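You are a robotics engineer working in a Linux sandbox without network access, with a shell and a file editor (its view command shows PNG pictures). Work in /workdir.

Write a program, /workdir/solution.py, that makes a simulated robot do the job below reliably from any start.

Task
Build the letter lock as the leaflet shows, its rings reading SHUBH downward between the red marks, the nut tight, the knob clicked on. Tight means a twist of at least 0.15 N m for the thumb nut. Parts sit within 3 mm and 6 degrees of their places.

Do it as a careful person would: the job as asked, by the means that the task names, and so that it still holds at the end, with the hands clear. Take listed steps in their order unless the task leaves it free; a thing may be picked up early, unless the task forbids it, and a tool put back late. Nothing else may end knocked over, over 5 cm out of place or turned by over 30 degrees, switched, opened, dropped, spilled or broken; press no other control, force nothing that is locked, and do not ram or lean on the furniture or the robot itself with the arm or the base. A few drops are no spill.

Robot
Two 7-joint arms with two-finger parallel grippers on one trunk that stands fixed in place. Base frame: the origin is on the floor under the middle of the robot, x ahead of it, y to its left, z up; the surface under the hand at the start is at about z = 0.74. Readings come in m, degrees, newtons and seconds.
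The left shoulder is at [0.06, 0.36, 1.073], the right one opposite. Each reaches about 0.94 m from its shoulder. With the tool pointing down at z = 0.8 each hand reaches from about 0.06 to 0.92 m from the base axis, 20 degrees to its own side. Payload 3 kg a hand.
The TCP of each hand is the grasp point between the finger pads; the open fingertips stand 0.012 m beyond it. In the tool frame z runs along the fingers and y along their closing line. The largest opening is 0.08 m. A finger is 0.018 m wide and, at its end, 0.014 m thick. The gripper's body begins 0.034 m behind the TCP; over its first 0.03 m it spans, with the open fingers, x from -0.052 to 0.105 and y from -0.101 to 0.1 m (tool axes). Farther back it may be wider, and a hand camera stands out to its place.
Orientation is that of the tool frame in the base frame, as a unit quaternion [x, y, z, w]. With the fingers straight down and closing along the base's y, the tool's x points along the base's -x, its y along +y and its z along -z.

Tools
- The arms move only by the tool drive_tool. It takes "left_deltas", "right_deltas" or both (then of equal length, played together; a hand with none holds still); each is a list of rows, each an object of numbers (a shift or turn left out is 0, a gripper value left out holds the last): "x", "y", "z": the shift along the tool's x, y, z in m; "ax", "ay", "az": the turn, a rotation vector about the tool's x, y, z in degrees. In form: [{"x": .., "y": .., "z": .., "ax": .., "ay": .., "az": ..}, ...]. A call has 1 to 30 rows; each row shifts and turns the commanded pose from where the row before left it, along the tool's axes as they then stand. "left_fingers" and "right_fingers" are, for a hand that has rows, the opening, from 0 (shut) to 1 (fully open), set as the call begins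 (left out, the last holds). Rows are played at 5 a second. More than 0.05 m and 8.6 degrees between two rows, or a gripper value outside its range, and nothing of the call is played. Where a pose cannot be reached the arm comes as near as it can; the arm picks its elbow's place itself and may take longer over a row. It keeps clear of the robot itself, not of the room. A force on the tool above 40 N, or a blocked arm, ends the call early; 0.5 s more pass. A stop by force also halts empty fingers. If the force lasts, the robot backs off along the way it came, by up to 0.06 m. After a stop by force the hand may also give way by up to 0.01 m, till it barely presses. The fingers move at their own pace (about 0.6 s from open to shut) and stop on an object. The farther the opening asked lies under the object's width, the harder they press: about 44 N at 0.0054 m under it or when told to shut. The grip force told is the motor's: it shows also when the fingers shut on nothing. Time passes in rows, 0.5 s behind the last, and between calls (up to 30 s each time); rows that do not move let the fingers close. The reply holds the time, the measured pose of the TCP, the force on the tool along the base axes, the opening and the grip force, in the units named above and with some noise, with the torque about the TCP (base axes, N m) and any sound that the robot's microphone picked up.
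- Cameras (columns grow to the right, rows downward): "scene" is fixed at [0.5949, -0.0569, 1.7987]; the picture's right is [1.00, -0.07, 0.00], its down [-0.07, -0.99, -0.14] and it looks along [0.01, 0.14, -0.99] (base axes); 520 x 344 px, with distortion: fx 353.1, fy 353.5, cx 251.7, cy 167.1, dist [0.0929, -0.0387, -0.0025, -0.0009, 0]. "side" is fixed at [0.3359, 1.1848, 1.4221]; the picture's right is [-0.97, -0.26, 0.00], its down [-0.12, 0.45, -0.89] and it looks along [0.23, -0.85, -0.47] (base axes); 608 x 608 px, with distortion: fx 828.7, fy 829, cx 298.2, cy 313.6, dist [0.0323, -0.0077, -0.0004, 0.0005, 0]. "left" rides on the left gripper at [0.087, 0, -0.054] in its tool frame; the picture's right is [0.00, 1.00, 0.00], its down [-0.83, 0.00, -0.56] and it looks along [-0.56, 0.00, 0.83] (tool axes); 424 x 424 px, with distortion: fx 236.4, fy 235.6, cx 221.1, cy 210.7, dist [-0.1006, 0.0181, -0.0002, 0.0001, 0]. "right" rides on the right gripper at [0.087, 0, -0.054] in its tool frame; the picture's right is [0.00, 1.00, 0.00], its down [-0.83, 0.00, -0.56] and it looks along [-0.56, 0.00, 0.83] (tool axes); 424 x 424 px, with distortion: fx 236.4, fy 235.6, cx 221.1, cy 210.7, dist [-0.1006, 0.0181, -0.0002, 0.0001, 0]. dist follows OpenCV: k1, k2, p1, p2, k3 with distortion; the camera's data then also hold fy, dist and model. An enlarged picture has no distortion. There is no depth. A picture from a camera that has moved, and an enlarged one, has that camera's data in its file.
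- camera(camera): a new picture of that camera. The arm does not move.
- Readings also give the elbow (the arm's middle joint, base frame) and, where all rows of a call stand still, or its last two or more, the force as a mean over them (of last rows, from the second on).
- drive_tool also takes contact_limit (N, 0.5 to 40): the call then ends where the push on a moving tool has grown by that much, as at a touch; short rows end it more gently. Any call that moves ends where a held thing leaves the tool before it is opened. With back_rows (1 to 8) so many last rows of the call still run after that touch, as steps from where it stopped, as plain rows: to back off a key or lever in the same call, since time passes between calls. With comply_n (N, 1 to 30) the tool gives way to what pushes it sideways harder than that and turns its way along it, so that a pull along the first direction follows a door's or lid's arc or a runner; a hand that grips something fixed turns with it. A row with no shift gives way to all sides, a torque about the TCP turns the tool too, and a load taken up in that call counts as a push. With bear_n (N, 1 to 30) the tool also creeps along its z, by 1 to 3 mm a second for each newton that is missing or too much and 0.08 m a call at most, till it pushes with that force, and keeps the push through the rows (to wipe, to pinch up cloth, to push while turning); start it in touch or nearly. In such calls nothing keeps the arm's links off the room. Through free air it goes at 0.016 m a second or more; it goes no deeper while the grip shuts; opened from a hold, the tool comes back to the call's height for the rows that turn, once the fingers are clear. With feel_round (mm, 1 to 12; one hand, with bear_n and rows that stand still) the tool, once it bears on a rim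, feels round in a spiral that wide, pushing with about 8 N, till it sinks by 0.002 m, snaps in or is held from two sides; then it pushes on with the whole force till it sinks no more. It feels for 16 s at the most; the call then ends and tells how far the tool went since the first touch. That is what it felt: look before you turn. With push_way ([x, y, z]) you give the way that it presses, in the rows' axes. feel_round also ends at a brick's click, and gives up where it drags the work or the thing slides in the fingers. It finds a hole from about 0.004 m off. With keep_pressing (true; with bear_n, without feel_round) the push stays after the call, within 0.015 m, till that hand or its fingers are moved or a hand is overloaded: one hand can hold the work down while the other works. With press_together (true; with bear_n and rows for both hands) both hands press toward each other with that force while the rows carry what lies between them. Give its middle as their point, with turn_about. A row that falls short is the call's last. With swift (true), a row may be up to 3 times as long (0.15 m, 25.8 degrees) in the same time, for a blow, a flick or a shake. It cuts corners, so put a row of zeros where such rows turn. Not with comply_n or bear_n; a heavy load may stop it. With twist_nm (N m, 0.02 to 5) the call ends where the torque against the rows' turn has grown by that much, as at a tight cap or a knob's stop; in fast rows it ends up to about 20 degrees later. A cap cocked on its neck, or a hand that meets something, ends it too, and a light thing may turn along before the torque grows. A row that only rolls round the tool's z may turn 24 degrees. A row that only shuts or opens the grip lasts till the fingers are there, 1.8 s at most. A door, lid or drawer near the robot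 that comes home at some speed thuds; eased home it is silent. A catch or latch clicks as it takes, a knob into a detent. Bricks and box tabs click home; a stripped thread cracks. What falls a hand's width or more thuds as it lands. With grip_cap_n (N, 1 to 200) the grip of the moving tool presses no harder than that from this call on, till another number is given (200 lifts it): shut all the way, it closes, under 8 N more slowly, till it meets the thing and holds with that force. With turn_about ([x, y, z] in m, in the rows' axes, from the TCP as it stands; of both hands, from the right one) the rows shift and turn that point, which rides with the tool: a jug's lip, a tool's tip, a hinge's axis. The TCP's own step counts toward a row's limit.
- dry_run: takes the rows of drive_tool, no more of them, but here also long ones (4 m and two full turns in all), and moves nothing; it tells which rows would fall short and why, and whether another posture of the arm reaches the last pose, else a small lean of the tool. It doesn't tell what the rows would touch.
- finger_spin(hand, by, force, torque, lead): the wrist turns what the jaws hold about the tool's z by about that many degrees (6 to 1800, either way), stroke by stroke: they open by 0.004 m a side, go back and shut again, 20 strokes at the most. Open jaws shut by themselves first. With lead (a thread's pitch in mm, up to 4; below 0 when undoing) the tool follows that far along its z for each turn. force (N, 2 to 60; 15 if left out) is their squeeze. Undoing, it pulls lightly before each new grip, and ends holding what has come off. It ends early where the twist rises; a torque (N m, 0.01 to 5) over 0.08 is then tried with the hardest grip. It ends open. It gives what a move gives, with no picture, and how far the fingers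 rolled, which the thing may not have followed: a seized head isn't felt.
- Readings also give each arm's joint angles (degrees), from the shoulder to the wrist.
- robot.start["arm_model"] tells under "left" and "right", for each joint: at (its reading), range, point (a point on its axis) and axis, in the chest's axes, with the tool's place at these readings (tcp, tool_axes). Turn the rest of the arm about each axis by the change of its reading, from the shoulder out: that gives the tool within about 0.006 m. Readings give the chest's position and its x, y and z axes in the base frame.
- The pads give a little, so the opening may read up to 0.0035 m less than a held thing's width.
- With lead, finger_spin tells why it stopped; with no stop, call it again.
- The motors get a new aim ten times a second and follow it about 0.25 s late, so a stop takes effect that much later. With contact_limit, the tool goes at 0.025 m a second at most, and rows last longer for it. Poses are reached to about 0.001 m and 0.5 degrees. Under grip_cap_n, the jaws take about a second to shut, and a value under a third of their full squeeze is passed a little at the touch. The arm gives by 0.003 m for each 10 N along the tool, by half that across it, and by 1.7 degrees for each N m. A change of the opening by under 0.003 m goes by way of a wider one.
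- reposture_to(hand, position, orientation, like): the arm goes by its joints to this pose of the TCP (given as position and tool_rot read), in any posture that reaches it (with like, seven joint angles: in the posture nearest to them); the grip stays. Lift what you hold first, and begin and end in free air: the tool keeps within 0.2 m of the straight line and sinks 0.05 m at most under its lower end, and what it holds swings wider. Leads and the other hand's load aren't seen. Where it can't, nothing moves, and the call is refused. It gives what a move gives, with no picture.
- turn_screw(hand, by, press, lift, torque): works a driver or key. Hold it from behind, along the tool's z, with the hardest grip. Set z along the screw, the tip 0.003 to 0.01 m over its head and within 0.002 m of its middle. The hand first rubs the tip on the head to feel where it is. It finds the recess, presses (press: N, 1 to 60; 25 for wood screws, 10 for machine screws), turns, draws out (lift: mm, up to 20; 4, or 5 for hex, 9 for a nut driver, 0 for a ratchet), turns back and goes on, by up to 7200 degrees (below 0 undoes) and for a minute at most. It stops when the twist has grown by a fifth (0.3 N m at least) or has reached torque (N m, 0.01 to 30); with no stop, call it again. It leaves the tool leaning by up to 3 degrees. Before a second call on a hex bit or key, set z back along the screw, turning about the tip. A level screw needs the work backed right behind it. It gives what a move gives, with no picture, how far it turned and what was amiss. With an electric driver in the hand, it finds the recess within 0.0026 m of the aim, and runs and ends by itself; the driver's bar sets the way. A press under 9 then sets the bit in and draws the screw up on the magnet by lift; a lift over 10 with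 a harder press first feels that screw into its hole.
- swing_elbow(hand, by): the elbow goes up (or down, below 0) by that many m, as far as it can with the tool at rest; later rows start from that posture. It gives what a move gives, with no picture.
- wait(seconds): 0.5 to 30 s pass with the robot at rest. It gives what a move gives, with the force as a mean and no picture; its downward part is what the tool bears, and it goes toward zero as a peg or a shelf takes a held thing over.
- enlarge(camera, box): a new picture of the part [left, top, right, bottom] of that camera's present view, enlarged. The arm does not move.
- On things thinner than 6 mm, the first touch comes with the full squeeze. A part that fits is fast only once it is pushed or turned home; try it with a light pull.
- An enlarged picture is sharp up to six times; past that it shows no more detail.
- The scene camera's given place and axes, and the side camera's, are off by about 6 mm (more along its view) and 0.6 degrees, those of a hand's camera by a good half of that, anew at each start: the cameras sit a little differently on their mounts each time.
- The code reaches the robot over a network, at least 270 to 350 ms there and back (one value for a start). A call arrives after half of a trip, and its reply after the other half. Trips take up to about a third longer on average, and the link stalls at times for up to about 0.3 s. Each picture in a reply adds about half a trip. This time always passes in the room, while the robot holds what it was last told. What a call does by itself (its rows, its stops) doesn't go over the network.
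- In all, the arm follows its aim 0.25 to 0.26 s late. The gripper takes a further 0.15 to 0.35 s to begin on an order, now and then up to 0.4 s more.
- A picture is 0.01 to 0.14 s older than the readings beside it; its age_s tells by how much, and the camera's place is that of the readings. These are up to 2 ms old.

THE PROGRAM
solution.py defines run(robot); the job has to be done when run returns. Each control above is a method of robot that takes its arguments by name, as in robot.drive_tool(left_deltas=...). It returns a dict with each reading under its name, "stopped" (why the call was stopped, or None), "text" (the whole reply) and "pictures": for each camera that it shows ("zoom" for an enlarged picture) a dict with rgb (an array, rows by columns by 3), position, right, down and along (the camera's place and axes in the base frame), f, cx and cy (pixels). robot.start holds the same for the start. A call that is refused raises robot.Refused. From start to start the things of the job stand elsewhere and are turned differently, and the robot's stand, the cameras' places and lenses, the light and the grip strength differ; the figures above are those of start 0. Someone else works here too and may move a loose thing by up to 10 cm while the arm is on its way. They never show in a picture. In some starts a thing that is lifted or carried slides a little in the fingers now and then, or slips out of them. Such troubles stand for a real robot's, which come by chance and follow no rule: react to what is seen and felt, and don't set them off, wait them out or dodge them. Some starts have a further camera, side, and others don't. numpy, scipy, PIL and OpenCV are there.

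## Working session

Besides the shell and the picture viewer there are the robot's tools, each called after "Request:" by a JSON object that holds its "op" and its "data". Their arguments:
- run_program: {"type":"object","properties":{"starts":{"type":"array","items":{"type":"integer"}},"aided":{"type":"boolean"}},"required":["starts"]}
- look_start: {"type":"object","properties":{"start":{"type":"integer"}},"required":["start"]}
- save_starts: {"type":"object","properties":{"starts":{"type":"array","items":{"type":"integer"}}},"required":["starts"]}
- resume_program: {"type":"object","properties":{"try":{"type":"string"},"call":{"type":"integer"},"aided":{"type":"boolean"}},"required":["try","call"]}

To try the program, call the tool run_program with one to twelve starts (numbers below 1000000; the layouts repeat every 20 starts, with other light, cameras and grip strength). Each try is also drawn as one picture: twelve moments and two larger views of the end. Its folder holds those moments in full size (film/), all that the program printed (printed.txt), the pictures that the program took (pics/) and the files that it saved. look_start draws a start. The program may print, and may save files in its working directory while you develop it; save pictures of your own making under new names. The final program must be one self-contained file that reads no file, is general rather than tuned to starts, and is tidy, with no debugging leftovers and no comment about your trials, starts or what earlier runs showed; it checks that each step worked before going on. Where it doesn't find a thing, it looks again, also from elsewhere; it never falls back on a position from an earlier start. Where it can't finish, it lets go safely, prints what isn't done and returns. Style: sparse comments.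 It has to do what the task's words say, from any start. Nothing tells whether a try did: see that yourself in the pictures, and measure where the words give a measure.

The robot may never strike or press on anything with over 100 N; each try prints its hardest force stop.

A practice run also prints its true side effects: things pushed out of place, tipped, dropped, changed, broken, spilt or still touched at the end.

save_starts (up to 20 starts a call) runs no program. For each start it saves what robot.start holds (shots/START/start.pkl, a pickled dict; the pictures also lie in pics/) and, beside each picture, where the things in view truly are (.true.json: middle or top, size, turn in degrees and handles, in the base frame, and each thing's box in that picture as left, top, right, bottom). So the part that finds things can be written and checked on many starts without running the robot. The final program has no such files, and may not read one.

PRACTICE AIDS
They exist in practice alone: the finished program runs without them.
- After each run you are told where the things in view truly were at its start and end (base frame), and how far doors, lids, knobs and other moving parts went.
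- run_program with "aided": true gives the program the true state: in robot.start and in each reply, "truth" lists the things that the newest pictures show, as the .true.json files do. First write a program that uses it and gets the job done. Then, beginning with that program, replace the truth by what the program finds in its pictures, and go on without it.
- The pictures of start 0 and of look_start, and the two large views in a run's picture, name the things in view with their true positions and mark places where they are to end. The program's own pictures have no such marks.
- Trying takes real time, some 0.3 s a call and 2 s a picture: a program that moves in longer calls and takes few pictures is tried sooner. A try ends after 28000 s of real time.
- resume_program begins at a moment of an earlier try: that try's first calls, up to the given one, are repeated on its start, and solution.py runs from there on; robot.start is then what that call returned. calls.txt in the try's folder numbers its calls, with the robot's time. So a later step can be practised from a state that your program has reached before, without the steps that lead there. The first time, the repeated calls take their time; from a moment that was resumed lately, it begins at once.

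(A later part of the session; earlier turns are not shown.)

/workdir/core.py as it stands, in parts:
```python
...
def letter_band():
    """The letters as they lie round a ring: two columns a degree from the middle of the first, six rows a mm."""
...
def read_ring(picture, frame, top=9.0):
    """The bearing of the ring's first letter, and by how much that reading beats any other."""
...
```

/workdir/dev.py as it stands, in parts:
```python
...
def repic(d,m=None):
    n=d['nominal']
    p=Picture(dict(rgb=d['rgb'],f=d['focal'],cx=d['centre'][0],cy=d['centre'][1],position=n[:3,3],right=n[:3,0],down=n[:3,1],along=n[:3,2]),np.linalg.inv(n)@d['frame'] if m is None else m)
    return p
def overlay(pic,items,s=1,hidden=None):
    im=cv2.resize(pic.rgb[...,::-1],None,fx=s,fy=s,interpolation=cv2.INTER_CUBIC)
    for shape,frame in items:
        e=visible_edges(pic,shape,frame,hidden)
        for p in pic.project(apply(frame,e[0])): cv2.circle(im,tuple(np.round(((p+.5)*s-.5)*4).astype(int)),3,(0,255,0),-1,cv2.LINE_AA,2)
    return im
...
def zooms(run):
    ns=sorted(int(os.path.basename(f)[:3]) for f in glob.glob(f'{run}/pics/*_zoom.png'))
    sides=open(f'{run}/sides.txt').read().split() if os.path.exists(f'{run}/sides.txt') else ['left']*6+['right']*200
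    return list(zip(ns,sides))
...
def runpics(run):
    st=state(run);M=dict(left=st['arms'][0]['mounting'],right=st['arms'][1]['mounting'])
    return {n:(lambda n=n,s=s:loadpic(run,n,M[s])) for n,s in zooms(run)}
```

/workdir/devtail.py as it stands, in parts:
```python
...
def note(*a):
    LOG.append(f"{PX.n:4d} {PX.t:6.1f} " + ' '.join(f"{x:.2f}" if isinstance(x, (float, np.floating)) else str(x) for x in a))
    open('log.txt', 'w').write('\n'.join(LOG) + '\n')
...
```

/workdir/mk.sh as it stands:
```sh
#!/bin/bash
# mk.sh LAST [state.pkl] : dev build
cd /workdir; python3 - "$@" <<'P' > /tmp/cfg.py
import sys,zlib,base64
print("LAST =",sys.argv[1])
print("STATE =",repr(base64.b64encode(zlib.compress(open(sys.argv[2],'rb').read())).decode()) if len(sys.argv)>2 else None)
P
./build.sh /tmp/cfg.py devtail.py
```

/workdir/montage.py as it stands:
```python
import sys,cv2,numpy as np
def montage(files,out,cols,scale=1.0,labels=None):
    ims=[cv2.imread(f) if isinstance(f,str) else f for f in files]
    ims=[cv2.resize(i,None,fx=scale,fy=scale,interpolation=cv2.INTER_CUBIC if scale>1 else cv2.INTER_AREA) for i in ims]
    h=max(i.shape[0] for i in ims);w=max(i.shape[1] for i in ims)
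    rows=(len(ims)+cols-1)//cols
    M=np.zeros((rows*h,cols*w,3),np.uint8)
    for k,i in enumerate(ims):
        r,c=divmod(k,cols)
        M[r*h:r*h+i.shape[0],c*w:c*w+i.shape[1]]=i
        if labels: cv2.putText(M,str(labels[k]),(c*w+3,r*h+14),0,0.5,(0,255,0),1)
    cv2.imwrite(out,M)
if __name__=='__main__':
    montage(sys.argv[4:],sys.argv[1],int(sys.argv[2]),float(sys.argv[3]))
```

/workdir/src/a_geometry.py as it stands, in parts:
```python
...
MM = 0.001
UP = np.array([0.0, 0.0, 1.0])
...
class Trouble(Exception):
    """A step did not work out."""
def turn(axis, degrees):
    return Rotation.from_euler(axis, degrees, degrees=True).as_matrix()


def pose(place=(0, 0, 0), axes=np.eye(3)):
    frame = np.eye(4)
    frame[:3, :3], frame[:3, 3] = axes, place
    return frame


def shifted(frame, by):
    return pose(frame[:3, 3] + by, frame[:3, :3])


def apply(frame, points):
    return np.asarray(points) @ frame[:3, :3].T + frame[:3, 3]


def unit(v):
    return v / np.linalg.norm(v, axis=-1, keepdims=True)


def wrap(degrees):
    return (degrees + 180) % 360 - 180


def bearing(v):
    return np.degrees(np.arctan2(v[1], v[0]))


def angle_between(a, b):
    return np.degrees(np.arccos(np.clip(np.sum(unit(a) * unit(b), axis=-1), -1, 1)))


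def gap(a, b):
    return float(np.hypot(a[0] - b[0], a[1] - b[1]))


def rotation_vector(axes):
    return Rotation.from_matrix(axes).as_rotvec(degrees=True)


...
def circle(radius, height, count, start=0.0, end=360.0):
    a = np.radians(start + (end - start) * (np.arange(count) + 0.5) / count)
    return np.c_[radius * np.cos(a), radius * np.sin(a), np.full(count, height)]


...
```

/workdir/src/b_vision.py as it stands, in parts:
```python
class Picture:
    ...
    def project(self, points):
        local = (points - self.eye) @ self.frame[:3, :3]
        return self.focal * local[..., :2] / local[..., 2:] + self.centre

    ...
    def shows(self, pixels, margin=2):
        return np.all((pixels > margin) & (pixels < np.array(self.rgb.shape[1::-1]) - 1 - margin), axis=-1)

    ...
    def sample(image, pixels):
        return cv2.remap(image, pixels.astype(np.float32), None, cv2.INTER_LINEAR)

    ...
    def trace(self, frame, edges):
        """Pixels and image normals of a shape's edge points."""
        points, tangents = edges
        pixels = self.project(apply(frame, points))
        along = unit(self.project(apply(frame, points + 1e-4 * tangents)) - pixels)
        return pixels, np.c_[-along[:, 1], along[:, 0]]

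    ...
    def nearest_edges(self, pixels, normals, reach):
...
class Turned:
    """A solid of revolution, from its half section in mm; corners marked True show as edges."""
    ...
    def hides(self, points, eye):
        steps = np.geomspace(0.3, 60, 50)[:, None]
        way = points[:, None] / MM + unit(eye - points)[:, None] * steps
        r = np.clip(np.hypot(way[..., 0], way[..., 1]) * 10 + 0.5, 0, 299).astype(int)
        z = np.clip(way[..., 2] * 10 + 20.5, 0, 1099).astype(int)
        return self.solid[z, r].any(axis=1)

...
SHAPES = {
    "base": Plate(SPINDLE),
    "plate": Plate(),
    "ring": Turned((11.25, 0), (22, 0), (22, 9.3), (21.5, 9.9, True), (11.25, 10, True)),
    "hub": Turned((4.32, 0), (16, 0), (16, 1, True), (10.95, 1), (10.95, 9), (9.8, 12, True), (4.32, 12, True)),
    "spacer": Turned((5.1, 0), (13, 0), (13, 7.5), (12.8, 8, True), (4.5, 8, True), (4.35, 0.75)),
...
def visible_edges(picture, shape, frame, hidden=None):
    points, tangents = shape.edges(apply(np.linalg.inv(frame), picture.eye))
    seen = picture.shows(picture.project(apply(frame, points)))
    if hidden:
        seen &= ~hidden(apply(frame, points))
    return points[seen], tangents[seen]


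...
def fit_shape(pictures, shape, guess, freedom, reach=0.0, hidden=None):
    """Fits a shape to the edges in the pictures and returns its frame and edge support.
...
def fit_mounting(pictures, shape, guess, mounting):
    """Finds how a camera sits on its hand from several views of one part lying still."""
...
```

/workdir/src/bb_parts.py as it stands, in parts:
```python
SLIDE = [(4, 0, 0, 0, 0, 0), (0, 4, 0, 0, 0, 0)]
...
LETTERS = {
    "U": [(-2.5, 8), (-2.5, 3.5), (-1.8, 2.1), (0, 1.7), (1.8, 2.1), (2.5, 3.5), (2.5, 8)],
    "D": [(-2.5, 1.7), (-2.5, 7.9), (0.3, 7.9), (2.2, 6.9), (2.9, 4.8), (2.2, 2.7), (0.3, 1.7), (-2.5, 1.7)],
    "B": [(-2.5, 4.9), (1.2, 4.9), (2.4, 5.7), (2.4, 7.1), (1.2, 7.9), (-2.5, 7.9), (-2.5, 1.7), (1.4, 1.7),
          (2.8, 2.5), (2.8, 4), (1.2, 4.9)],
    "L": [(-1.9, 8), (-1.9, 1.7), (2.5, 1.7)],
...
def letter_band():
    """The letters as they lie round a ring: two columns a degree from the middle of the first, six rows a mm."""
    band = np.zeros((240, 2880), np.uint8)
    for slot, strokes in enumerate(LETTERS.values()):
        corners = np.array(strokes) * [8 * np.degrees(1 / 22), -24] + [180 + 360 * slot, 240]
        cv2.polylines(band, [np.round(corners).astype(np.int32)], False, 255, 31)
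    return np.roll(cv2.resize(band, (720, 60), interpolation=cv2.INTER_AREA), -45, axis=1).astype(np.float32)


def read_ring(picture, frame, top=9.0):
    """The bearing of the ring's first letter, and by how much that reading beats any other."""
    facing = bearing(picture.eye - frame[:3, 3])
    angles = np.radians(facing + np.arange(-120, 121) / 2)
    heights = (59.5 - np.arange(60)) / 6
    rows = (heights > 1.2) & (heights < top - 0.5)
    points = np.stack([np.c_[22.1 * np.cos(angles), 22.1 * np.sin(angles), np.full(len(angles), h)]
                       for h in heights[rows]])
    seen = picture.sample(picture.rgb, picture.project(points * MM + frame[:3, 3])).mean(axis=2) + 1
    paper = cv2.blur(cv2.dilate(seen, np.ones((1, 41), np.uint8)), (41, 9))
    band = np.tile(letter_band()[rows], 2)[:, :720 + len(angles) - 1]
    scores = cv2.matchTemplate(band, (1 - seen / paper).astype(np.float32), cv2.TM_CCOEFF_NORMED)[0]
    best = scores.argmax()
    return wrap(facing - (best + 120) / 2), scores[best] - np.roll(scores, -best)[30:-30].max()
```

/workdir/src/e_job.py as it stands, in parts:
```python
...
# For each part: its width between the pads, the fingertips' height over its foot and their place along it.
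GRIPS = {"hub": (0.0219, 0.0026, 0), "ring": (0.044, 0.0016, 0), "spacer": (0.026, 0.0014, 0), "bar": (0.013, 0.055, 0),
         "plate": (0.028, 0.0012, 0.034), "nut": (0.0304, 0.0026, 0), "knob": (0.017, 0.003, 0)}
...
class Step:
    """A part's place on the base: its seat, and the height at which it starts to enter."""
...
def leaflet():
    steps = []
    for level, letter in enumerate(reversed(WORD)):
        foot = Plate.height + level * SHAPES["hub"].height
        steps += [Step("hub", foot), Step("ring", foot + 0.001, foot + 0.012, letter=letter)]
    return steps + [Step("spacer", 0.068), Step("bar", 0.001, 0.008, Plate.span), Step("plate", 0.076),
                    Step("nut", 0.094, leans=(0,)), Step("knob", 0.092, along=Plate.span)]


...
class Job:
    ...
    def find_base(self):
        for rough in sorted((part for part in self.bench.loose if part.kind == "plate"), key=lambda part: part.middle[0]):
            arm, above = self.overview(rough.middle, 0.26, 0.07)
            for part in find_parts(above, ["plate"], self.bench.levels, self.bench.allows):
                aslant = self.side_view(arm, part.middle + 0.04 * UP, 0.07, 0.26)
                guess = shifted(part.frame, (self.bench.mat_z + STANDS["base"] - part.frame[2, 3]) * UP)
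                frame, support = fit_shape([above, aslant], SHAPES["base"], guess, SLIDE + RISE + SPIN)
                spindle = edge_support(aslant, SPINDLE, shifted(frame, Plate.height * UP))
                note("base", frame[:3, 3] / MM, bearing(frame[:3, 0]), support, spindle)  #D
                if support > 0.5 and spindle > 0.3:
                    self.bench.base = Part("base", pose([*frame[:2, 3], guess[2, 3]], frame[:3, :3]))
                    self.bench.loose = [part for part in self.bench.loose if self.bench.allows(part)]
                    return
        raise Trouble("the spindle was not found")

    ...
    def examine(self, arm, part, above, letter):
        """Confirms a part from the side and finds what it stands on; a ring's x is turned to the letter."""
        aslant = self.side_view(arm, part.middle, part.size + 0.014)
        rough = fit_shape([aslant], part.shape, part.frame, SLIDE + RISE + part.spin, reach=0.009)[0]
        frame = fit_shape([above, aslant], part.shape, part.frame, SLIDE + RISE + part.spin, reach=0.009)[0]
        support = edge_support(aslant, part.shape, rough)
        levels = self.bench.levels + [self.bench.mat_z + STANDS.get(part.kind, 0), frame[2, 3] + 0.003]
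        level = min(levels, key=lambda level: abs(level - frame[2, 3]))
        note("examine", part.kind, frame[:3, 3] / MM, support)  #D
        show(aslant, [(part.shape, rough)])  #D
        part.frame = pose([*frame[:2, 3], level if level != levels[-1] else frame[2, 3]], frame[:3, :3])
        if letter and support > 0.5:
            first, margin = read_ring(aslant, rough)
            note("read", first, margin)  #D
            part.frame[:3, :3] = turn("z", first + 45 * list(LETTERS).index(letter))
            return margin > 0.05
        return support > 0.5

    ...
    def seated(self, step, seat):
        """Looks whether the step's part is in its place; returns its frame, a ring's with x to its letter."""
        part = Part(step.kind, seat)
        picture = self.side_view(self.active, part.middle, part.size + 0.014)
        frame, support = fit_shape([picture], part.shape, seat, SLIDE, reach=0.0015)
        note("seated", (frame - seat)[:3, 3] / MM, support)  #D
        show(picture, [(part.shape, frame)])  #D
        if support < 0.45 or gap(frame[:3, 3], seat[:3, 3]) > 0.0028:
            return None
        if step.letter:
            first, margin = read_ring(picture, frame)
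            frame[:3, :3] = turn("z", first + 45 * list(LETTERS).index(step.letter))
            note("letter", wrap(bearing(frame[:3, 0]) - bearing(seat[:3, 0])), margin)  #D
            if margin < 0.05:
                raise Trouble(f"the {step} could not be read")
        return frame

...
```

```bash
cd /workdir && cat > lg.sh <<'E'
#!/bin/bash
# lg.sh run [from-step-regex] : compact log
sed 's/np.float64//g; s/stopped in row/row/; s/the force on the tool changed by as much as was asked.*/contact/' $1/log.txt | grep -v 'steer\|^  File\|^    ' | cut -c1-${W:-150}
E
chmod +x lg.sh; ./lg.sh runs/009_start12 | tail -8; ./lg.sh runs/009_start3 | grep -v contact| sed -n '/step 2/,/step 5/p' | head -60;  for s in 0 6; do grep 'seated\|letter' runs/009_start$s/log.txt | head -12; done; python3 montage.py v/a.png 6 0.62 $(for s in 0 3 6; do grep seated runs/009_start$s/log.txt | head -6 | awk -v s=$s '{printf "runs/009_start%s/fit_%04d_*.jpg ", s, $1}'; done)
```

```text
  37   86.5 cal right [ 1.1 -3.9 -6. ] [-0.1 -0.3 -0.2] [ 665.3 -179.   758.8] 0.65
  52  117.7 cal left [-3.2  2.2 -4.3] [ 0.2  0.4 -0.4] [674.  198.5 758.9] 0.63
  52  117.7 map [('bar', 0.66), ('hub', 0.74), ('hub', 0.75), ('hub', 0.79), ('hub', 0.85), ('hub', 0.86), ('knob', 0.59), ('nut', 0.85), ('plate', 0.
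  57  149.1 base [729.2 -37.  764.4] -90.31 0.46 0.51
  62  165.7 base [834.  117.5 766.8] -89.91 0.35 0.02
  62  165.7 Traceback (most recent call last):
<run_path>.Trouble: the spindle was not found

 125  306.9 == step 2 hub call 125
 131  323.2 examine hub [557.1 174.9 758.6] 0.98
 135  331.9 pick hub left 45.00 40 [-0.1 -0.2  0.5] 0.94
 139  340.6 grip 20.20 39.4 [-0.8 -0.4  0.4]
 144  349.2 hold [ 0.3 -0.1  1. ] [-0.3  0.2 -0. ] 0.72 20.20
 144  349.2 tip [ 1.3 -1.4  0. ] 0.85
 158  379.2 lower [0.5 0.  1.4] [-0.3  0.1  1. ]
 163  390.4 seated [ 2.  -1.2  0. ] 0.69
 163  390.4 == step 3 ring B call 163
 168  405.4 examine ring [ 559.9 -212.6  759.2] 0.84
 168  405.4 read -26.28 0.17
 171  412.3 pick ring right 18.72 40 [-0.8 -0.7  3.4] 0.83
 175  421.0 grip 42.70 39.2 [ 0.1  0.5 -0.6]
 179  430.6 hold [-0.1  2.1  0.1] [ 1.  1. -0.] 0.82 42.70
 179  430.6 tip [2.2 0.1 0. ] 0.83
 187  451.6 lower [-0.6 -0.3  1. ] [0.2 0.2 0.2]
 192  463.7 seated [ 1.7 -1.1  0. ] 0.68
 192  463.7 letter -1.29 0.21
 192  463.7 == step 4 hub call 192
 198  481.5 examine hub [574.  249.  758.8] 0.96
 201  488.6 pick hub left 55.00 40 [ 0.2 -0.4  0.5] 0.98
 205  497.4 grip 20.30 39.1 [ 0.3  0.  -0.1]
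 210  504.6 hold [ 0.1 -0.1  0.9] [-0.1  0.1 -0. ] 0.70 20.30
 210  504.6 tip [ 1.  -1.3  0. ] 0.84
 222  531.3 lower [ 0.1 -0.5  1.8] [-0.2 -0.6  0.2]
 227  542.4 seated [ 2.1 -2.   0. ] 0.64
 227  542.4 TROUBLE the hub is not in its place
 230  546.8 seated [ 2.2 -2.1  0. ] 0.64
 234  556.8 examine hub [643.9 147.1 759.2] 0.95
 237  564.8 pick hub left 55.00 40 [ 0.4 -0.5  0.7] 0.97
 241  573.6 grip 20.40 39.4 [-0.1  0.3 -1.4]
 245  579.5 hold [ 0.  -0.4  0.7] [-0.2  0.1  0. ] 0.71 20.40
 245  579.5 tip [ 1.  -1.3  0. ] 0.78
 257  604.9 lower [ 0.9 -0.2 14.3] [-0.3 -0.6 -0.5]
 259  608.0 lower [ 0.6 -0.6 14.2] [ 0.1  0.4 -0.7]
 261  611.3 lower [ 0.5  0.3 14.3] [ 0.   0.3 -0.1]
 263  614.4 lower [ 0.4 -0.3 14.4] [ 0.5  0.  -0.3]
 265  617.6 lower [ 0.9 -0.1 14.3] [-1.7  3.4  1.2]
 267  620.8 lower [ 0.4 -0.3 14.3] [ 0.4  0.8 -0.6]
 269  623.9 lower [ 0.6  0.6 14.2] [-1.  -0.9  1. ]
 271  627.0 lower [-0.   0.4 14.2] [ 1.1  0.2 -0.1]
 273  630.2 lower [ 0.3  0.1 14.3] [0.2 0.1 0. ]
 275  633.3 lower [ 0.5 -0.  14.4] [-0.5  1.   0.3]
 277  636.5 lower [ 0.9  0.5 14.4] [-0.1 -0.2  0.1]
 279  639.8 lower [ 0.5 -0.1 14.2] [0.2 0.5 0.3]
 280  641.3 TROUBLE the hub stopped 14 mm over its seat
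 291  669.0 seated [ 1.9 -1.9  0. ] 0.66
 291  669.0 == step 5 ring U call 291
  89  215.0 seated [ 0.7 -0.6  0. ] 0.75
 101  249.3 seated [ 0.5 -0.1  0. ] 0.18
 133  337.1 seated [ 1.7 -0.9  0. ] 0.65
 133  337.1 letter -0.35 0.16
 168  415.6 seated [1.2 0.4 0. ] 0.73
 198  490.2 seated [ 1.9 -0.3  0. ] 0.62
 198  490.2 letter 1.32 0.15
 231  561.6 seated [ 1.7 -0.5  0. ] 0.70
 261  631.6 seated [1.6 0.1 0. ] 0.53
 261  631.6 letter -0.16 0.01
 264  636.0 seated [1.7 0.1 0. ] 0.52
 264  636.0 letter -0.18 0.01
  92  222.8 seated [-0.7  0.3  0. ] 0.78
 122  297.1 seated [1.5 0.9 0. ] 0.69
 122  297.1 letter 0.72 0.19
 157  376.9 seated [0.5 1.  0. ] 0.74
 187  447.1 seated [1.9 1.7 0. ] 0.67
 187  447.1 letter 0.81 0.15
 221  522.8 seated [1.3 1.1 0. ] 0.72
 254  598.6 seated [2.3 2.3 0. ] 0.63
 257  602.8 seated [2.3 2.3 0. ] 0.63
 314  735.8 seated [2.1 2.  0. ] 0.61
 382  881.6 seated [2.  1.7 0. ] 0.63
 382  881.6 letter -44.51 0.02
```

View /workdir/v/a.png

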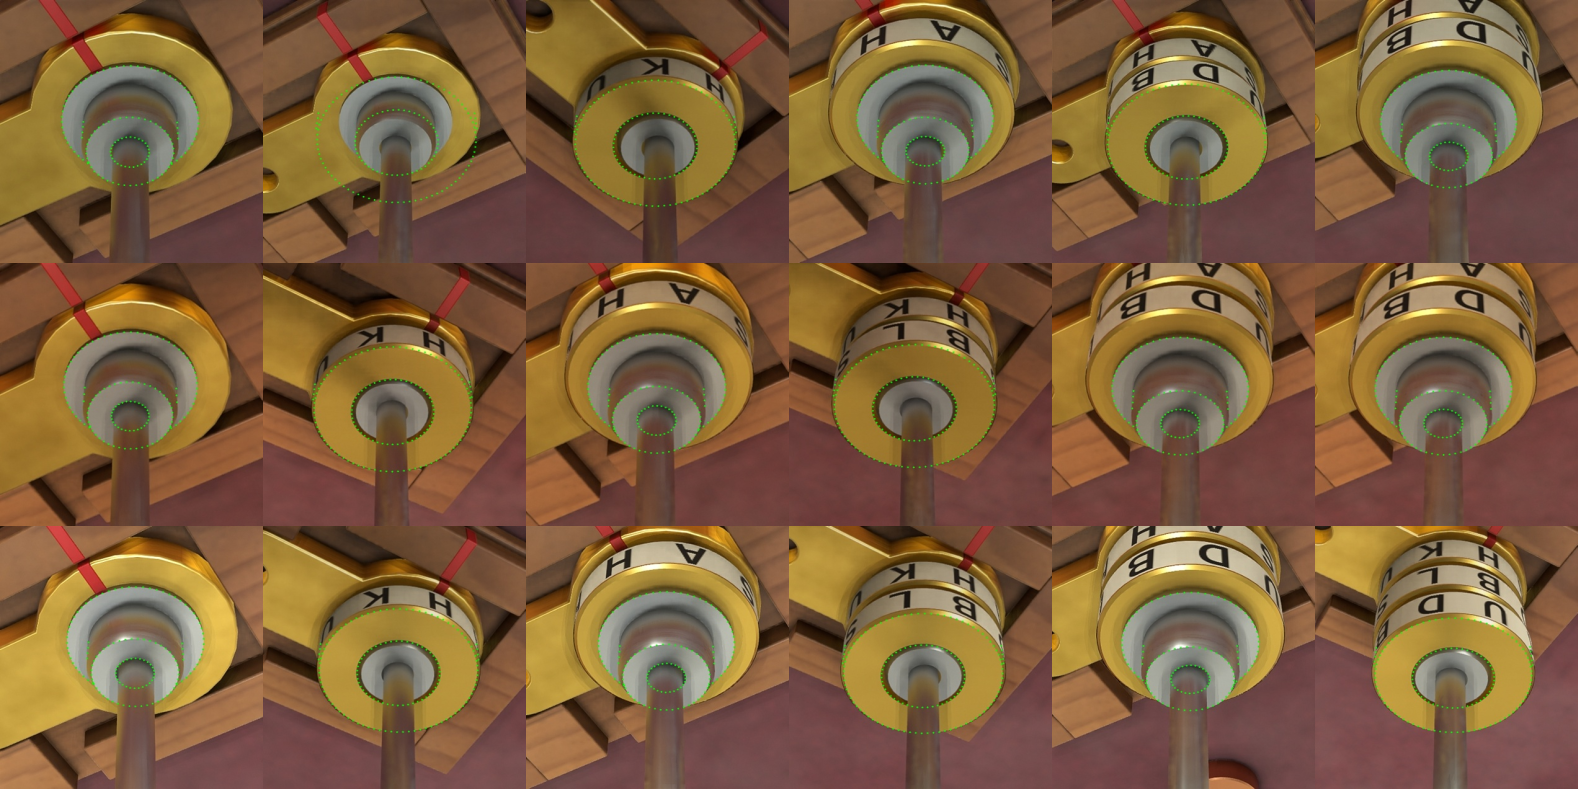

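```bash
cd /workdir && cat > /tmp/t.py <<'E'
import sys;sys.path.insert(0,'/workdir')
from dev import *
import re
class Circ:
    def __init__(s,r,shape=None,z=0): s.r=r;s.shape=shape;s.z=z
    def edges(s,eye):
        p=circle(s.r,0,60)*MM;t=unit(np.cross(UP,p));ok=~s.shape.hides(p+s.z*MM*UP,eye+s.z*MM*UP);return p[ok],t[ok]
def fitcirc(pics,c,frame):
    x=np.zeros(4)
    for w in (3,2,2):
        S=[]
        for p in pics:
            f=shifted(frame,(x[:3]+c.z*UP)*MM);e=visible_edges(p,c,f);pts=e[0]*(1+x[3]/c.r)
            px,n=p.trace(f,(pts,e[1]));S.append((p,e[0],n,*p.nearest_edges(px,n,w)))
        def m(t): return np.concatenate([((p.project(apply(shifted(frame,(t[:3]+c.z*UP)*MM),e*(1+t[3]/c.r)))-fo)*n).sum(1)*wt for p,e,n,fo,wt in S])
        x=least_squares(m,x,loss='soft_l1').x
    return np.r_[frame[2,3]/MM+c.z+x[2]-758.4,c.r+x[3]]
for s in (0,3,6):
    run=f'runs/009_start{s}';P=runpics(run);Z=zooms(run)[10:24]
    for l in open(run+'/log.txt'):
        if ' cal ' in l:
            side=l.split()[3];v=np.array(re.findall(r'\[(.*?)\]',l)[2].split(),float)*MM
            pics=[P[n]() for n,sd in Z if sd==side];pics=[p for p in pics if p.focal>850 and p.shows(p.project(v),60)]
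            sh=SHAPES['hub' if side=='left' else 'ring']
            print(s,side,len(pics),[fitcirc(pics,Circ(r,sh,z),pose(v)) for r,z in sh.rims])
ims=[]
def unwrap(pic,frame):
    facing = bearing(pic.eye - frame[:3, 3]);angles = np.radians(facing + np.arange(-150, 151) / 2);heights = (65.5 - np.arange(72)) / 6
    points = np.stack([np.c_[22.1 * np.cos(angles), 22.1 * np.sin(angles), np.full(len(angles), h)] for h in heights])
    return pic.sample(pic.rgb, pic.project(points * MM + frame[:3, 3])),facing
for s in (0,3,6):
    run=f'runs/009_start{s}'
    for l in open(run+'/log.txt'):
        if (' letter ' in l or ' read ' in l) and int(l.split()[0])<300:
            d,fr=pickle.load(open(f'{run}/fit_{int(l.split()[0]):04d}.pkl','rb'));pic=repic(d);im,facing=unwrap(pic,fr[0]);first,mg=read_ring(pic,pose(fr[0][:3,3]))
            band=np.roll(letter_band(),-int(round((facing-first)*2))+150,axis=1)[:,:301];t=np.zeros((72,301),np.uint8);t[6:66]=band
            im=im[...,::-1].copy();cs,_=cv2.findContours((t>128).astype(np.uint8),cv2.RETR_LIST,cv2.CHAIN_APPROX_NONE);cv2.drawContours(im,cs,-1,(0,255,0),1)
            cv2.putText(im,f'{mg:.2f} {90-angle_between(pic.eye-fr[0][:3,3],UP):.0f}',(2,70),0,.4,(255,255,0));ims.append(im)
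montage(ims[:20],'v/a.png',4,1.3)
E
python3 /tmp/t.py
```

```text
0 right 7 [array([10.62, 21.34]), array([10.59, 11.35])]
0 left 6 [array([ 1.51, 15.99]), array([12.43,  9.8 ]), array([12.5 ,  4.32])]
3 right 6 [array([10.34, 21.3 ]), array([10.29, 11.32])]
3 left 7 [array([ 1.41, 16.05]), array([12.44,  9.85]), array([12.46,  4.32])]
6 right 7 [array([10.65, 21.29]), array([10.6 , 11.34])]
6 left 7 [array([ 1.14, 16.  ]), array([12.08,  9.8 ]), array([12.12,  4.34])]
```

View /workdir/v/a.png

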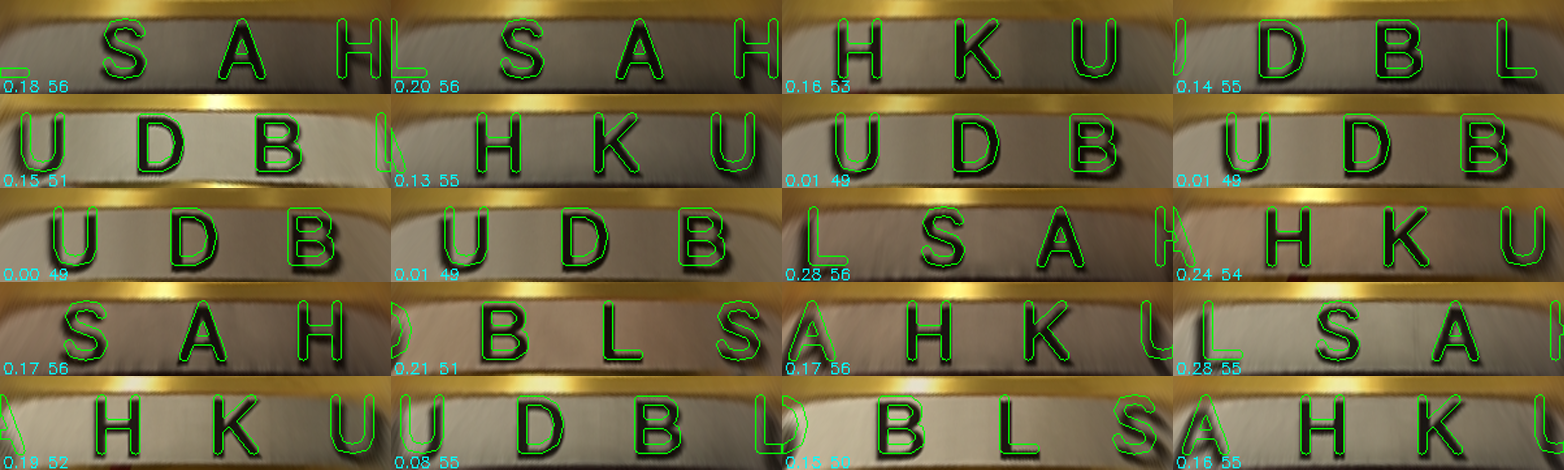

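```bash
cd /workdir && python3 - <<'E'
p='src/b_vision.py';s=open(p).read()
s=s.replace('''Turned((11.25, 0), (22, 0), (22, 9.3), (21.5, 9.9, True), (11.25, 10, True))''','''Turned((11.3, 0), (22, 0), (22, 9.7), (21.4, 10.4, True), (11.3, 10.4, True))''')
s=s.replace('''Turned((4.32, 0), (16, 0), (16, 1, True), (10.95, 1), (10.95, 9), (9.8, 12, True), (4.32, 12, True))''','''Turned((4.3, 0), (16, 0), (16, 1.4, True), (11, 1.4), (11, 9.4), (9.8, 12.4, True), (4.3, 12.4, True))''')
open(p,'w').write(s)
p='src/bb_parts.py';s=open(p).read()
a=s.index('def read_ring')
s=s[:a]+'''def read_ring(picture, frame, R=22.1, Z=0.0, W=120, B=0):
    """The bearing of the ring's first letter, and by how much that reading beats any other."""
    facing = bearing(picture.eye - frame[:3, 3])
    angles = np.radians(facing + np.arange(-W, W + 1) / 2)
    band = np.tile(letter_band()[8:54], 2)[:, :720 + len(angles) - 1]
    if B: band = cv2.GaussianBlur(band, (0, 0), B)
    scores = []
    for lift in (-0.6, -0.3, 0, 0.3, 0.6):
        points = np.stack([np.c_[R * np.cos(angles), R * np.sin(angles), np.full(len(angles), height + lift + Z)]
                           for height in (59.5 - np.arange(8, 54)) / 6])
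        seen = picture.sample(picture.rgb, picture.project(points * MM + frame[:3, 3])).mean(axis=2) + 1
        paper = cv2.blur(cv2.dilate(seen, np.ones((1, 41), np.uint8)), (41, 9))
        scores.append(cv2.matchTemplate(band, (1 - seen / paper).astype(np.float32), cv2.TM_CCOEFF_NORMED)[0])
    read_ring.lift = np.max(scores, axis=1).argmax(), np.max(scores)
    scores = np.max(scores, axis=0)
    best = scores.argmax()
    return wrap(facing - (best + W) / 2), scores[best] - np.roll(scores, -best)[30:-30].max()


'''
open(p,'w').write(s)
E
./mk.sh 15; cat > /tmp/t.py <<'E'
import sys;sys.path.insert(0,'/workdir')
from dev import *
D=[]
for s in (0,3,6):
    run=f'runs/009_start{s}'
    for l in open(run+'/log.txt'):
        if (' letter ' in l or ' read ' in l):
            d,fr=pickle.load(open(f'{run}/fit_{int(l.split()[0]):04d}.pkl','rb'));pic=repic(d);g=pose(fr[0][:3,3])
            if ' read ' in l: g[2,3]=.7584
            else: g[2,3]=.7724+.0014+.0124*round((g[2,3]-.7735)/.012)
            f,sp=fit_shape([pic],SHAPES['ring'],g,SLIDE,reach=.003);D.append((pic,f,sp))
print(len(D),np.array([d[2] for d in D]))
for R in (22,22.2,22.4,22.7):
  for W,B in ((120,0),(140,0),(140,1.2)):
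    r=[(read_ring(p,f,R,0.2,W,B)[1],*read_ring.lift) for p,f,_ in D];r=np.array(r);print(R,W,B,r.min(0),r.mean(0))
E
python3 /tmp/t.py
```

```text
1198 solution.py
29 [0.9  0.92 0.72 0.91 0.67 0.91 0.65 0.64 0.64 0.65 0.87 0.71 0.88 0.71 0.87 0.89 0.88 0.83 0.87 0.88 0.91 0.75 0.91 0.75 0.9  0.87 0.89 0.89 0.77]
22 120 0 [0.07 0.   0.8 ] [0.23 0.76 0.87]
22 140 0 [0.11 0.   0.75] [0.21 0.59 0.81]
22 140 1.2 [0.12 0.   0.77] [0.21 0.55 0.84]
22.2 120 0 [0.14 1.   0.89] [0.27 2.   0.92]
22.2 140 0 [0.17 1.   0.87] [0.27 2.   0.91]
22.2 140 1.2 [0.18 1.   0.89] [0.27 2.   0.93]
22.4 120 0 [0.17 3.   0.9 ] [0.28 3.41 0.92]
22.4 140 0 [0.18 3.   0.8 ] [0.28 3.48 0.89]
22.4 140 1.2 [0.18 3.   0.83] [0.28 3.48 0.92]
22.7 120 0 [0.09 4.   0.57] [0.2  4.   0.76]
22.7 140 0 [0.07 4.   0.53] [0.16 4.   0.68]
22.7 140 1.2 [0.07 4.   0.56] [0.17 4.   0.71]
```

```bash
cd /workdir && python3 - <<'E'
p='src/bb_parts.py';s=open(p).read()
a=s.index('def read_ring')
s=s[:a]+'''def read_ring(picture, frame):
    """The bearing of the ring's first letter, or None if the letters do not read clearly and upright."""
    facing = bearing(picture.eye - frame[:3, 3])
    angles = np.radians(facing + np.arange(-140, 141) / 2)
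    band = np.tile(letter_band()[8:54], 2)[:, :720 + len(angles) - 1]
    scores = []
    for lift in (-0.35, -0.05, 0.25, 0.55, 0.85):
        points = np.stack([np.c_[22.25 * np.cos(angles), 22.25 * np.sin(angles), np.full(len(angles), height + lift)]
                           for height in (59.5 - np.arange(8, 54)) / 6])
        seen = picture.sample(picture.rgb, picture.project(points * MM + frame[:3, 3])).mean(axis=2) + 1
        paper = cv2.blur(cv2.dilate(seen, np.ones((1, 41), np.uint8)), (41, 9))
        scores.append(cv2.matchTemplate(band, (1 - seen / paper).astype(np.float32), cv2.TM_CCOEFF_NORMED)[0])
    scores = np.max(scores, axis=0)
    best = scores.argmax()
    note("read", scores[best], scores[best] - np.roll(scores, -best)[30:-30].max())  #D
    if scores[best] > 0.65 and scores[best] > np.roll(scores, -best)[30:-30].max() + 0.07:
        return wrap(facing - (best + 140) / 2)
    return None


'''
s=s.replace("    return np.roll(cv2.resize(band, (720, 60), interpolation=cv2.INTER_AREA), -45, axis=1).astype(np.float32)","    band = cv2.resize(band, (720, 60), interpolation=cv2.INTER_AREA).astype(np.float32)\n    return np.roll(cv2.GaussianBlur(band, (0, 0), 1.2), -45, axis=1)")
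open(p,'w').write(s)
p='src/e_job.py';s=open(p).read()
s=s.replace('''            first, margin = read_ring(aslant, rough)
            note("read", first, margin)  #D
            part.frame[:3, :3] = turn("z", first + 45 * list(LETTERS).index(letter))
            return margin > 0.05
''','''            first = read_ring(aslant, rough)
            part.frame[:3, :3] = turn("z", (first or 0) + 45 * list(LETTERS).index(letter))
            return first is not None
''')
s=s.replace('''            first, margin = read_ring(picture, frame)
            frame[:3, :3] = turn("z", first + 45 * list(LETTERS).index(step.letter))
            note("letter", wrap(bearing(frame[:3, 0]) - bearing(seat[:3, 0])), margin)  #D
            if margin < 0.05:
                raise Trouble(f"the {step} could not be read")
''','''            first = read_ring(picture, frame)
            if first is None:
                raise Trouble(f"the {step} could not be read")
            frame[:3, :3] = turn("z", first + 45 * list(LETTERS).index(step.letter))
            note("letter", wrap(bearing(frame[:3, 0]) - bearing(seat[:3, 0])))  #D
''')
s=s.replace('Step("ring", foot + 0.001, foot + 0.012, letter=letter)','Step("ring", foot + 0.0014, foot + SHAPES["hub"].height, letter=letter)')
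s=s.replace('Step("spacer", 0.068)','Step("spacer", 0.07)').replace('Step("plate", 0.076)','Step("plate", 0.078)')
s=s.replace('"hub": (0.0219, 0.0026, 0)','"hub": (0.022, 0.003, 0)')
s=s.replace("if support > 0.5 and spindle > 0.3:","if support > 0.3 and spindle > 0.25:")
s=s.replace("gap(frame[:3, 3], seat[:3, 3]) > 0.0028","gap(frame[:3, 3], seat[:3, 3]) > 0.004").replace("SLIDE, reach=0.0015)","SLIDE, reach=0.003)")
open(p,'w').write(s)
E
./mk.sh 15; cat > t_cal.py <<'E'
from dev import *
import re
for run in sys.argv[1:]:
    P=runpics(run);Z=zooms(run)[10:24];M={}
    for l in open(run+'/log.txt'):
        if ' cal ' in l:
            side=l.split()[3];v=np.array(re.findall(r'\[(.*?)\]',l)[2].split(),float)*MM
            pics=[P[n]() for n,sd in Z if sd==side];pics=[p for p in pics if p.focal>850 and p.shows(p.project(v),60)]
            m,f,s=fit_mounting(pics,SHAPES['hub' if side=='left' else 'ring'],pose(v),np.eye(4));M[side]=m
            print(run,l.split(' cal ')[1].strip(),'->',m[:3,3]/MM,rotation_vector(m[:3,:3]),f[:3,3]/MM,round(s,2))
E
python3 t_cal.py runs/008_start{0,3} runs/009_start{0,3,6}; grep -h 'pick\|hold\|tip' runs/009_start{0,6}/log.txt | cut -c12-90 | head -40
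```

```text
1199 solution.py
runs/008_start0 right [ 4.9  1.7 -0.5] [ 0.6 -0.   0.2] [ 574.9 -115.3  759.3] 0.84 -> [ 5.01  0.95 -1.41] [ 0.43 -0.06  0.15] [ 574.85 -115.34  758.89] 0.7
 pick hub left 55.00 40 [ 0.1 -0.  -0.3] 0.96
 hold [ 0.1 -0.1 -0.2] [-0.1  0.1 -0. ] 0.75 19.90
 tip [ 0.2 -0.   0. ] 0.85
 pick ring left 27.90 40 [-6.3 -2.3 -0. ] 0.01
 pick ring right -100.05 40 [0.1 0.2 1.1] 0.78
 hold [0.6 0.  0.5] [ 0.1  0.5 -0. ] 0.82 42.60
 tip [ 0.9 -0.3  0. ] 0.77
 pick hub left -90.00 40 [-0.2 -0.2 -0.3] 0.98
 hold [0.  0.  0.1] [0. 0. 0.] 0.84 19.80
 tip [ 0.1 -0.5  0. ] 0.87
 pick ring left -287.74 40 [-0.1  0.9  0. ] 0.74
 hold [ 0.4 -0.5 -1.2] [ 0.8 -1.3 -0. ] 0.76 42.40
 tip [ 0.6 -0.2  0. ] 0.81
 pick hub left -90.00 40 [-0.4 -0.1 -0.1] 0.98
 hold [ 0.  -0.  -0.1] [-0.  0. -0.] 0.85 20.20
 tip [ 0.  -0.2  0. ] 0.88
 pick ring right -7.65 40 [-1.1  0.6  4.3] 0.80
 hold [ 0.5 -0.   1.1] [-0. -0.  0.] 0.75 43.50
 tip [0.6 0.4 0. ] 0.82
 pick hub left 65.00 40 [-0.6 -0.1 -0.4] 0.96
 hold [-0.7  0.5 -0.1] [-0.2  0.1  0. ] 0.80 20.50
 tip [-1.2  0.4  0. ] 0.80
 pick ring right 7.77 40 [-0.7 -0.4  3.9] 0.77
 hold [ 0.4 -0.7  1.7] [0.4 0.  0. ] 0.71 43.30
 tip [0.1 0.7 0. ] 0.92
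 pick hub left -130.00 40 [ 0.4 -0.5  0. ] 0.97
 hold [ 0.9 -0.3 -0.1] [ 0.1 -0.1  0. ] 0.92 20.00
 tip [0.2 0.2 0. ] 0.74
 pick ring right -42.78 40 [-0.2 -0.1  0.5] 0.79
 hold [0.1 0.2 1.3] [-0.2 -0.  -0. ] 0.70 43.10
 tip [-0.  1.  0.] 0.92
 pick hub left 65.00 40 [-0.5 -0.3 -0.2] 0.97
 hold [-0.6  0.2  0.3] [-0.4  0.2 -0. ] 0.81 20.30
 tip [-0.6  1.   0. ] 0.63
 pick ring right -17.46 40 [-0.8 -0.   4.3] 0.81
 hold [-0.1 -0.2  2. ] [0.2 0.  0. ] 0.72 42.80
 tip [0.2 1.4 0. ] 0.92
 pick ring right 147.17 40 [0.2 0.1 1.6] 0.75
 hold [-0.1 -0.6  1.4] [-0.1  0.   0. ] 0.72 42.20
 tip [0.4 1.1 0. ] 0.89Traceback (most recent call last):
  File "/workdir/t_cal.py", line 9, in <module>
    m,f,s=fit_mounting(pics,SHAPES['hub' if side=='left' else 'ring'],pose(v),np.eye(4));M[side]=m
          ~~~~~~~~~~~~^^^^^^^^^^^^^^^^^^^^^^^^^^^^^^^^^^^^^^^^^^^^^^^^^^^^^^^^^^^^^^^^^^
  File "/workdir/core.py", line 341, in fit_mounting
    return nudged(np.eye(4), known[:6]), frame, min(edge_support(picture, shape, frame) for picture in pictures)
                                                ~~~^^^^^^^^^^^^^^^^^^^^^^^^^^^^^^^^^^^^^^^^^^^^^^^^^^^^^^^^^^^^^
ValueError: min() iterable argument is empty
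```

```bash
cd /workdir && python3 t_cal.py runs/009_start{0,3,6} 2>&1 | cut -c5-; cat > /tmp/t.py <<'E'
import sys;sys.path.insert(0,'/workdir')
from dev import *
run='runs/009_start3';P=runpics(run);Z=zooms(run)[10:24]
v=pose([.560,-.2126,.7584]);pics=[P[n]() for n,sd in Z if sd=='right'];pics=[p for p in pics if p.focal>850 and p.shows(p.project(v[:3,3]),60)]
m,f,s=fit_mounting(pics,SHAPES['ring'],v,np.eye(4))
montage([overlay(p,[(SHAPES['ring'],f)],1.5)[80:-80,80:-80] for p in pics],'v/a.png',3,1)
E
python3 /tmp/t.py
```

```text
/009_start0 right [ 5.8  0.1 -1.8] [ 0.3 -0.3  0.2] [ 574.9 -193.4  759. ] 0.62 -> [ 5.77  0.36 -1.53] [ 0.36 -0.25  0.23] [ 574.89 -193.38  758.61] 0.73
/009_start0 left [2.6 2.9 1.9] [ 0.3 -0.   0. ] [564.4 199.8 758.9] 0.80 -> [2.57 2.91 1.88] [ 0.33 -0.03  0.  ] [564.38 199.85 758.47] 0.81
/009_start3 right [-1.3 -3.4 -4.8] [0.  1.1 0.2] [ 560.  -212.5  758.7] 0.68 -> [-1.09 -3.06 -4.64] [0.11 1.03 0.2 ] [ 560.04 -212.51  758.36] 0.73
/009_start3 left [ 0.9 -1.2 -3.4] [-0.3 -0.1  0.2] [557.1 174.9 758.8] 0.90 -> [ 0.87 -1.22 -3.37] [-0.34 -0.09  0.18] [557.08 174.88 758.44] 0.89
/009_start6 right [1.  0.1 1.3] [-0.3 -0.2 -0. ] [ 624.5 -215.1  759. ] 0.65 -> [1.07 0.36 1.47] [-0.26 -0.18 -0.03] [ 624.49 -215.14  758.63] 0.71
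/009_start6 left [ 1.1 -2.8  7.8] [ 0.2 -0.2  0.3] [623.7 181.  758.5] 0.86 -> [ 1.09 -2.76  7.77] [ 0.24 -0.21  0.27] [623.66 180.95 758.11] 0.86
```

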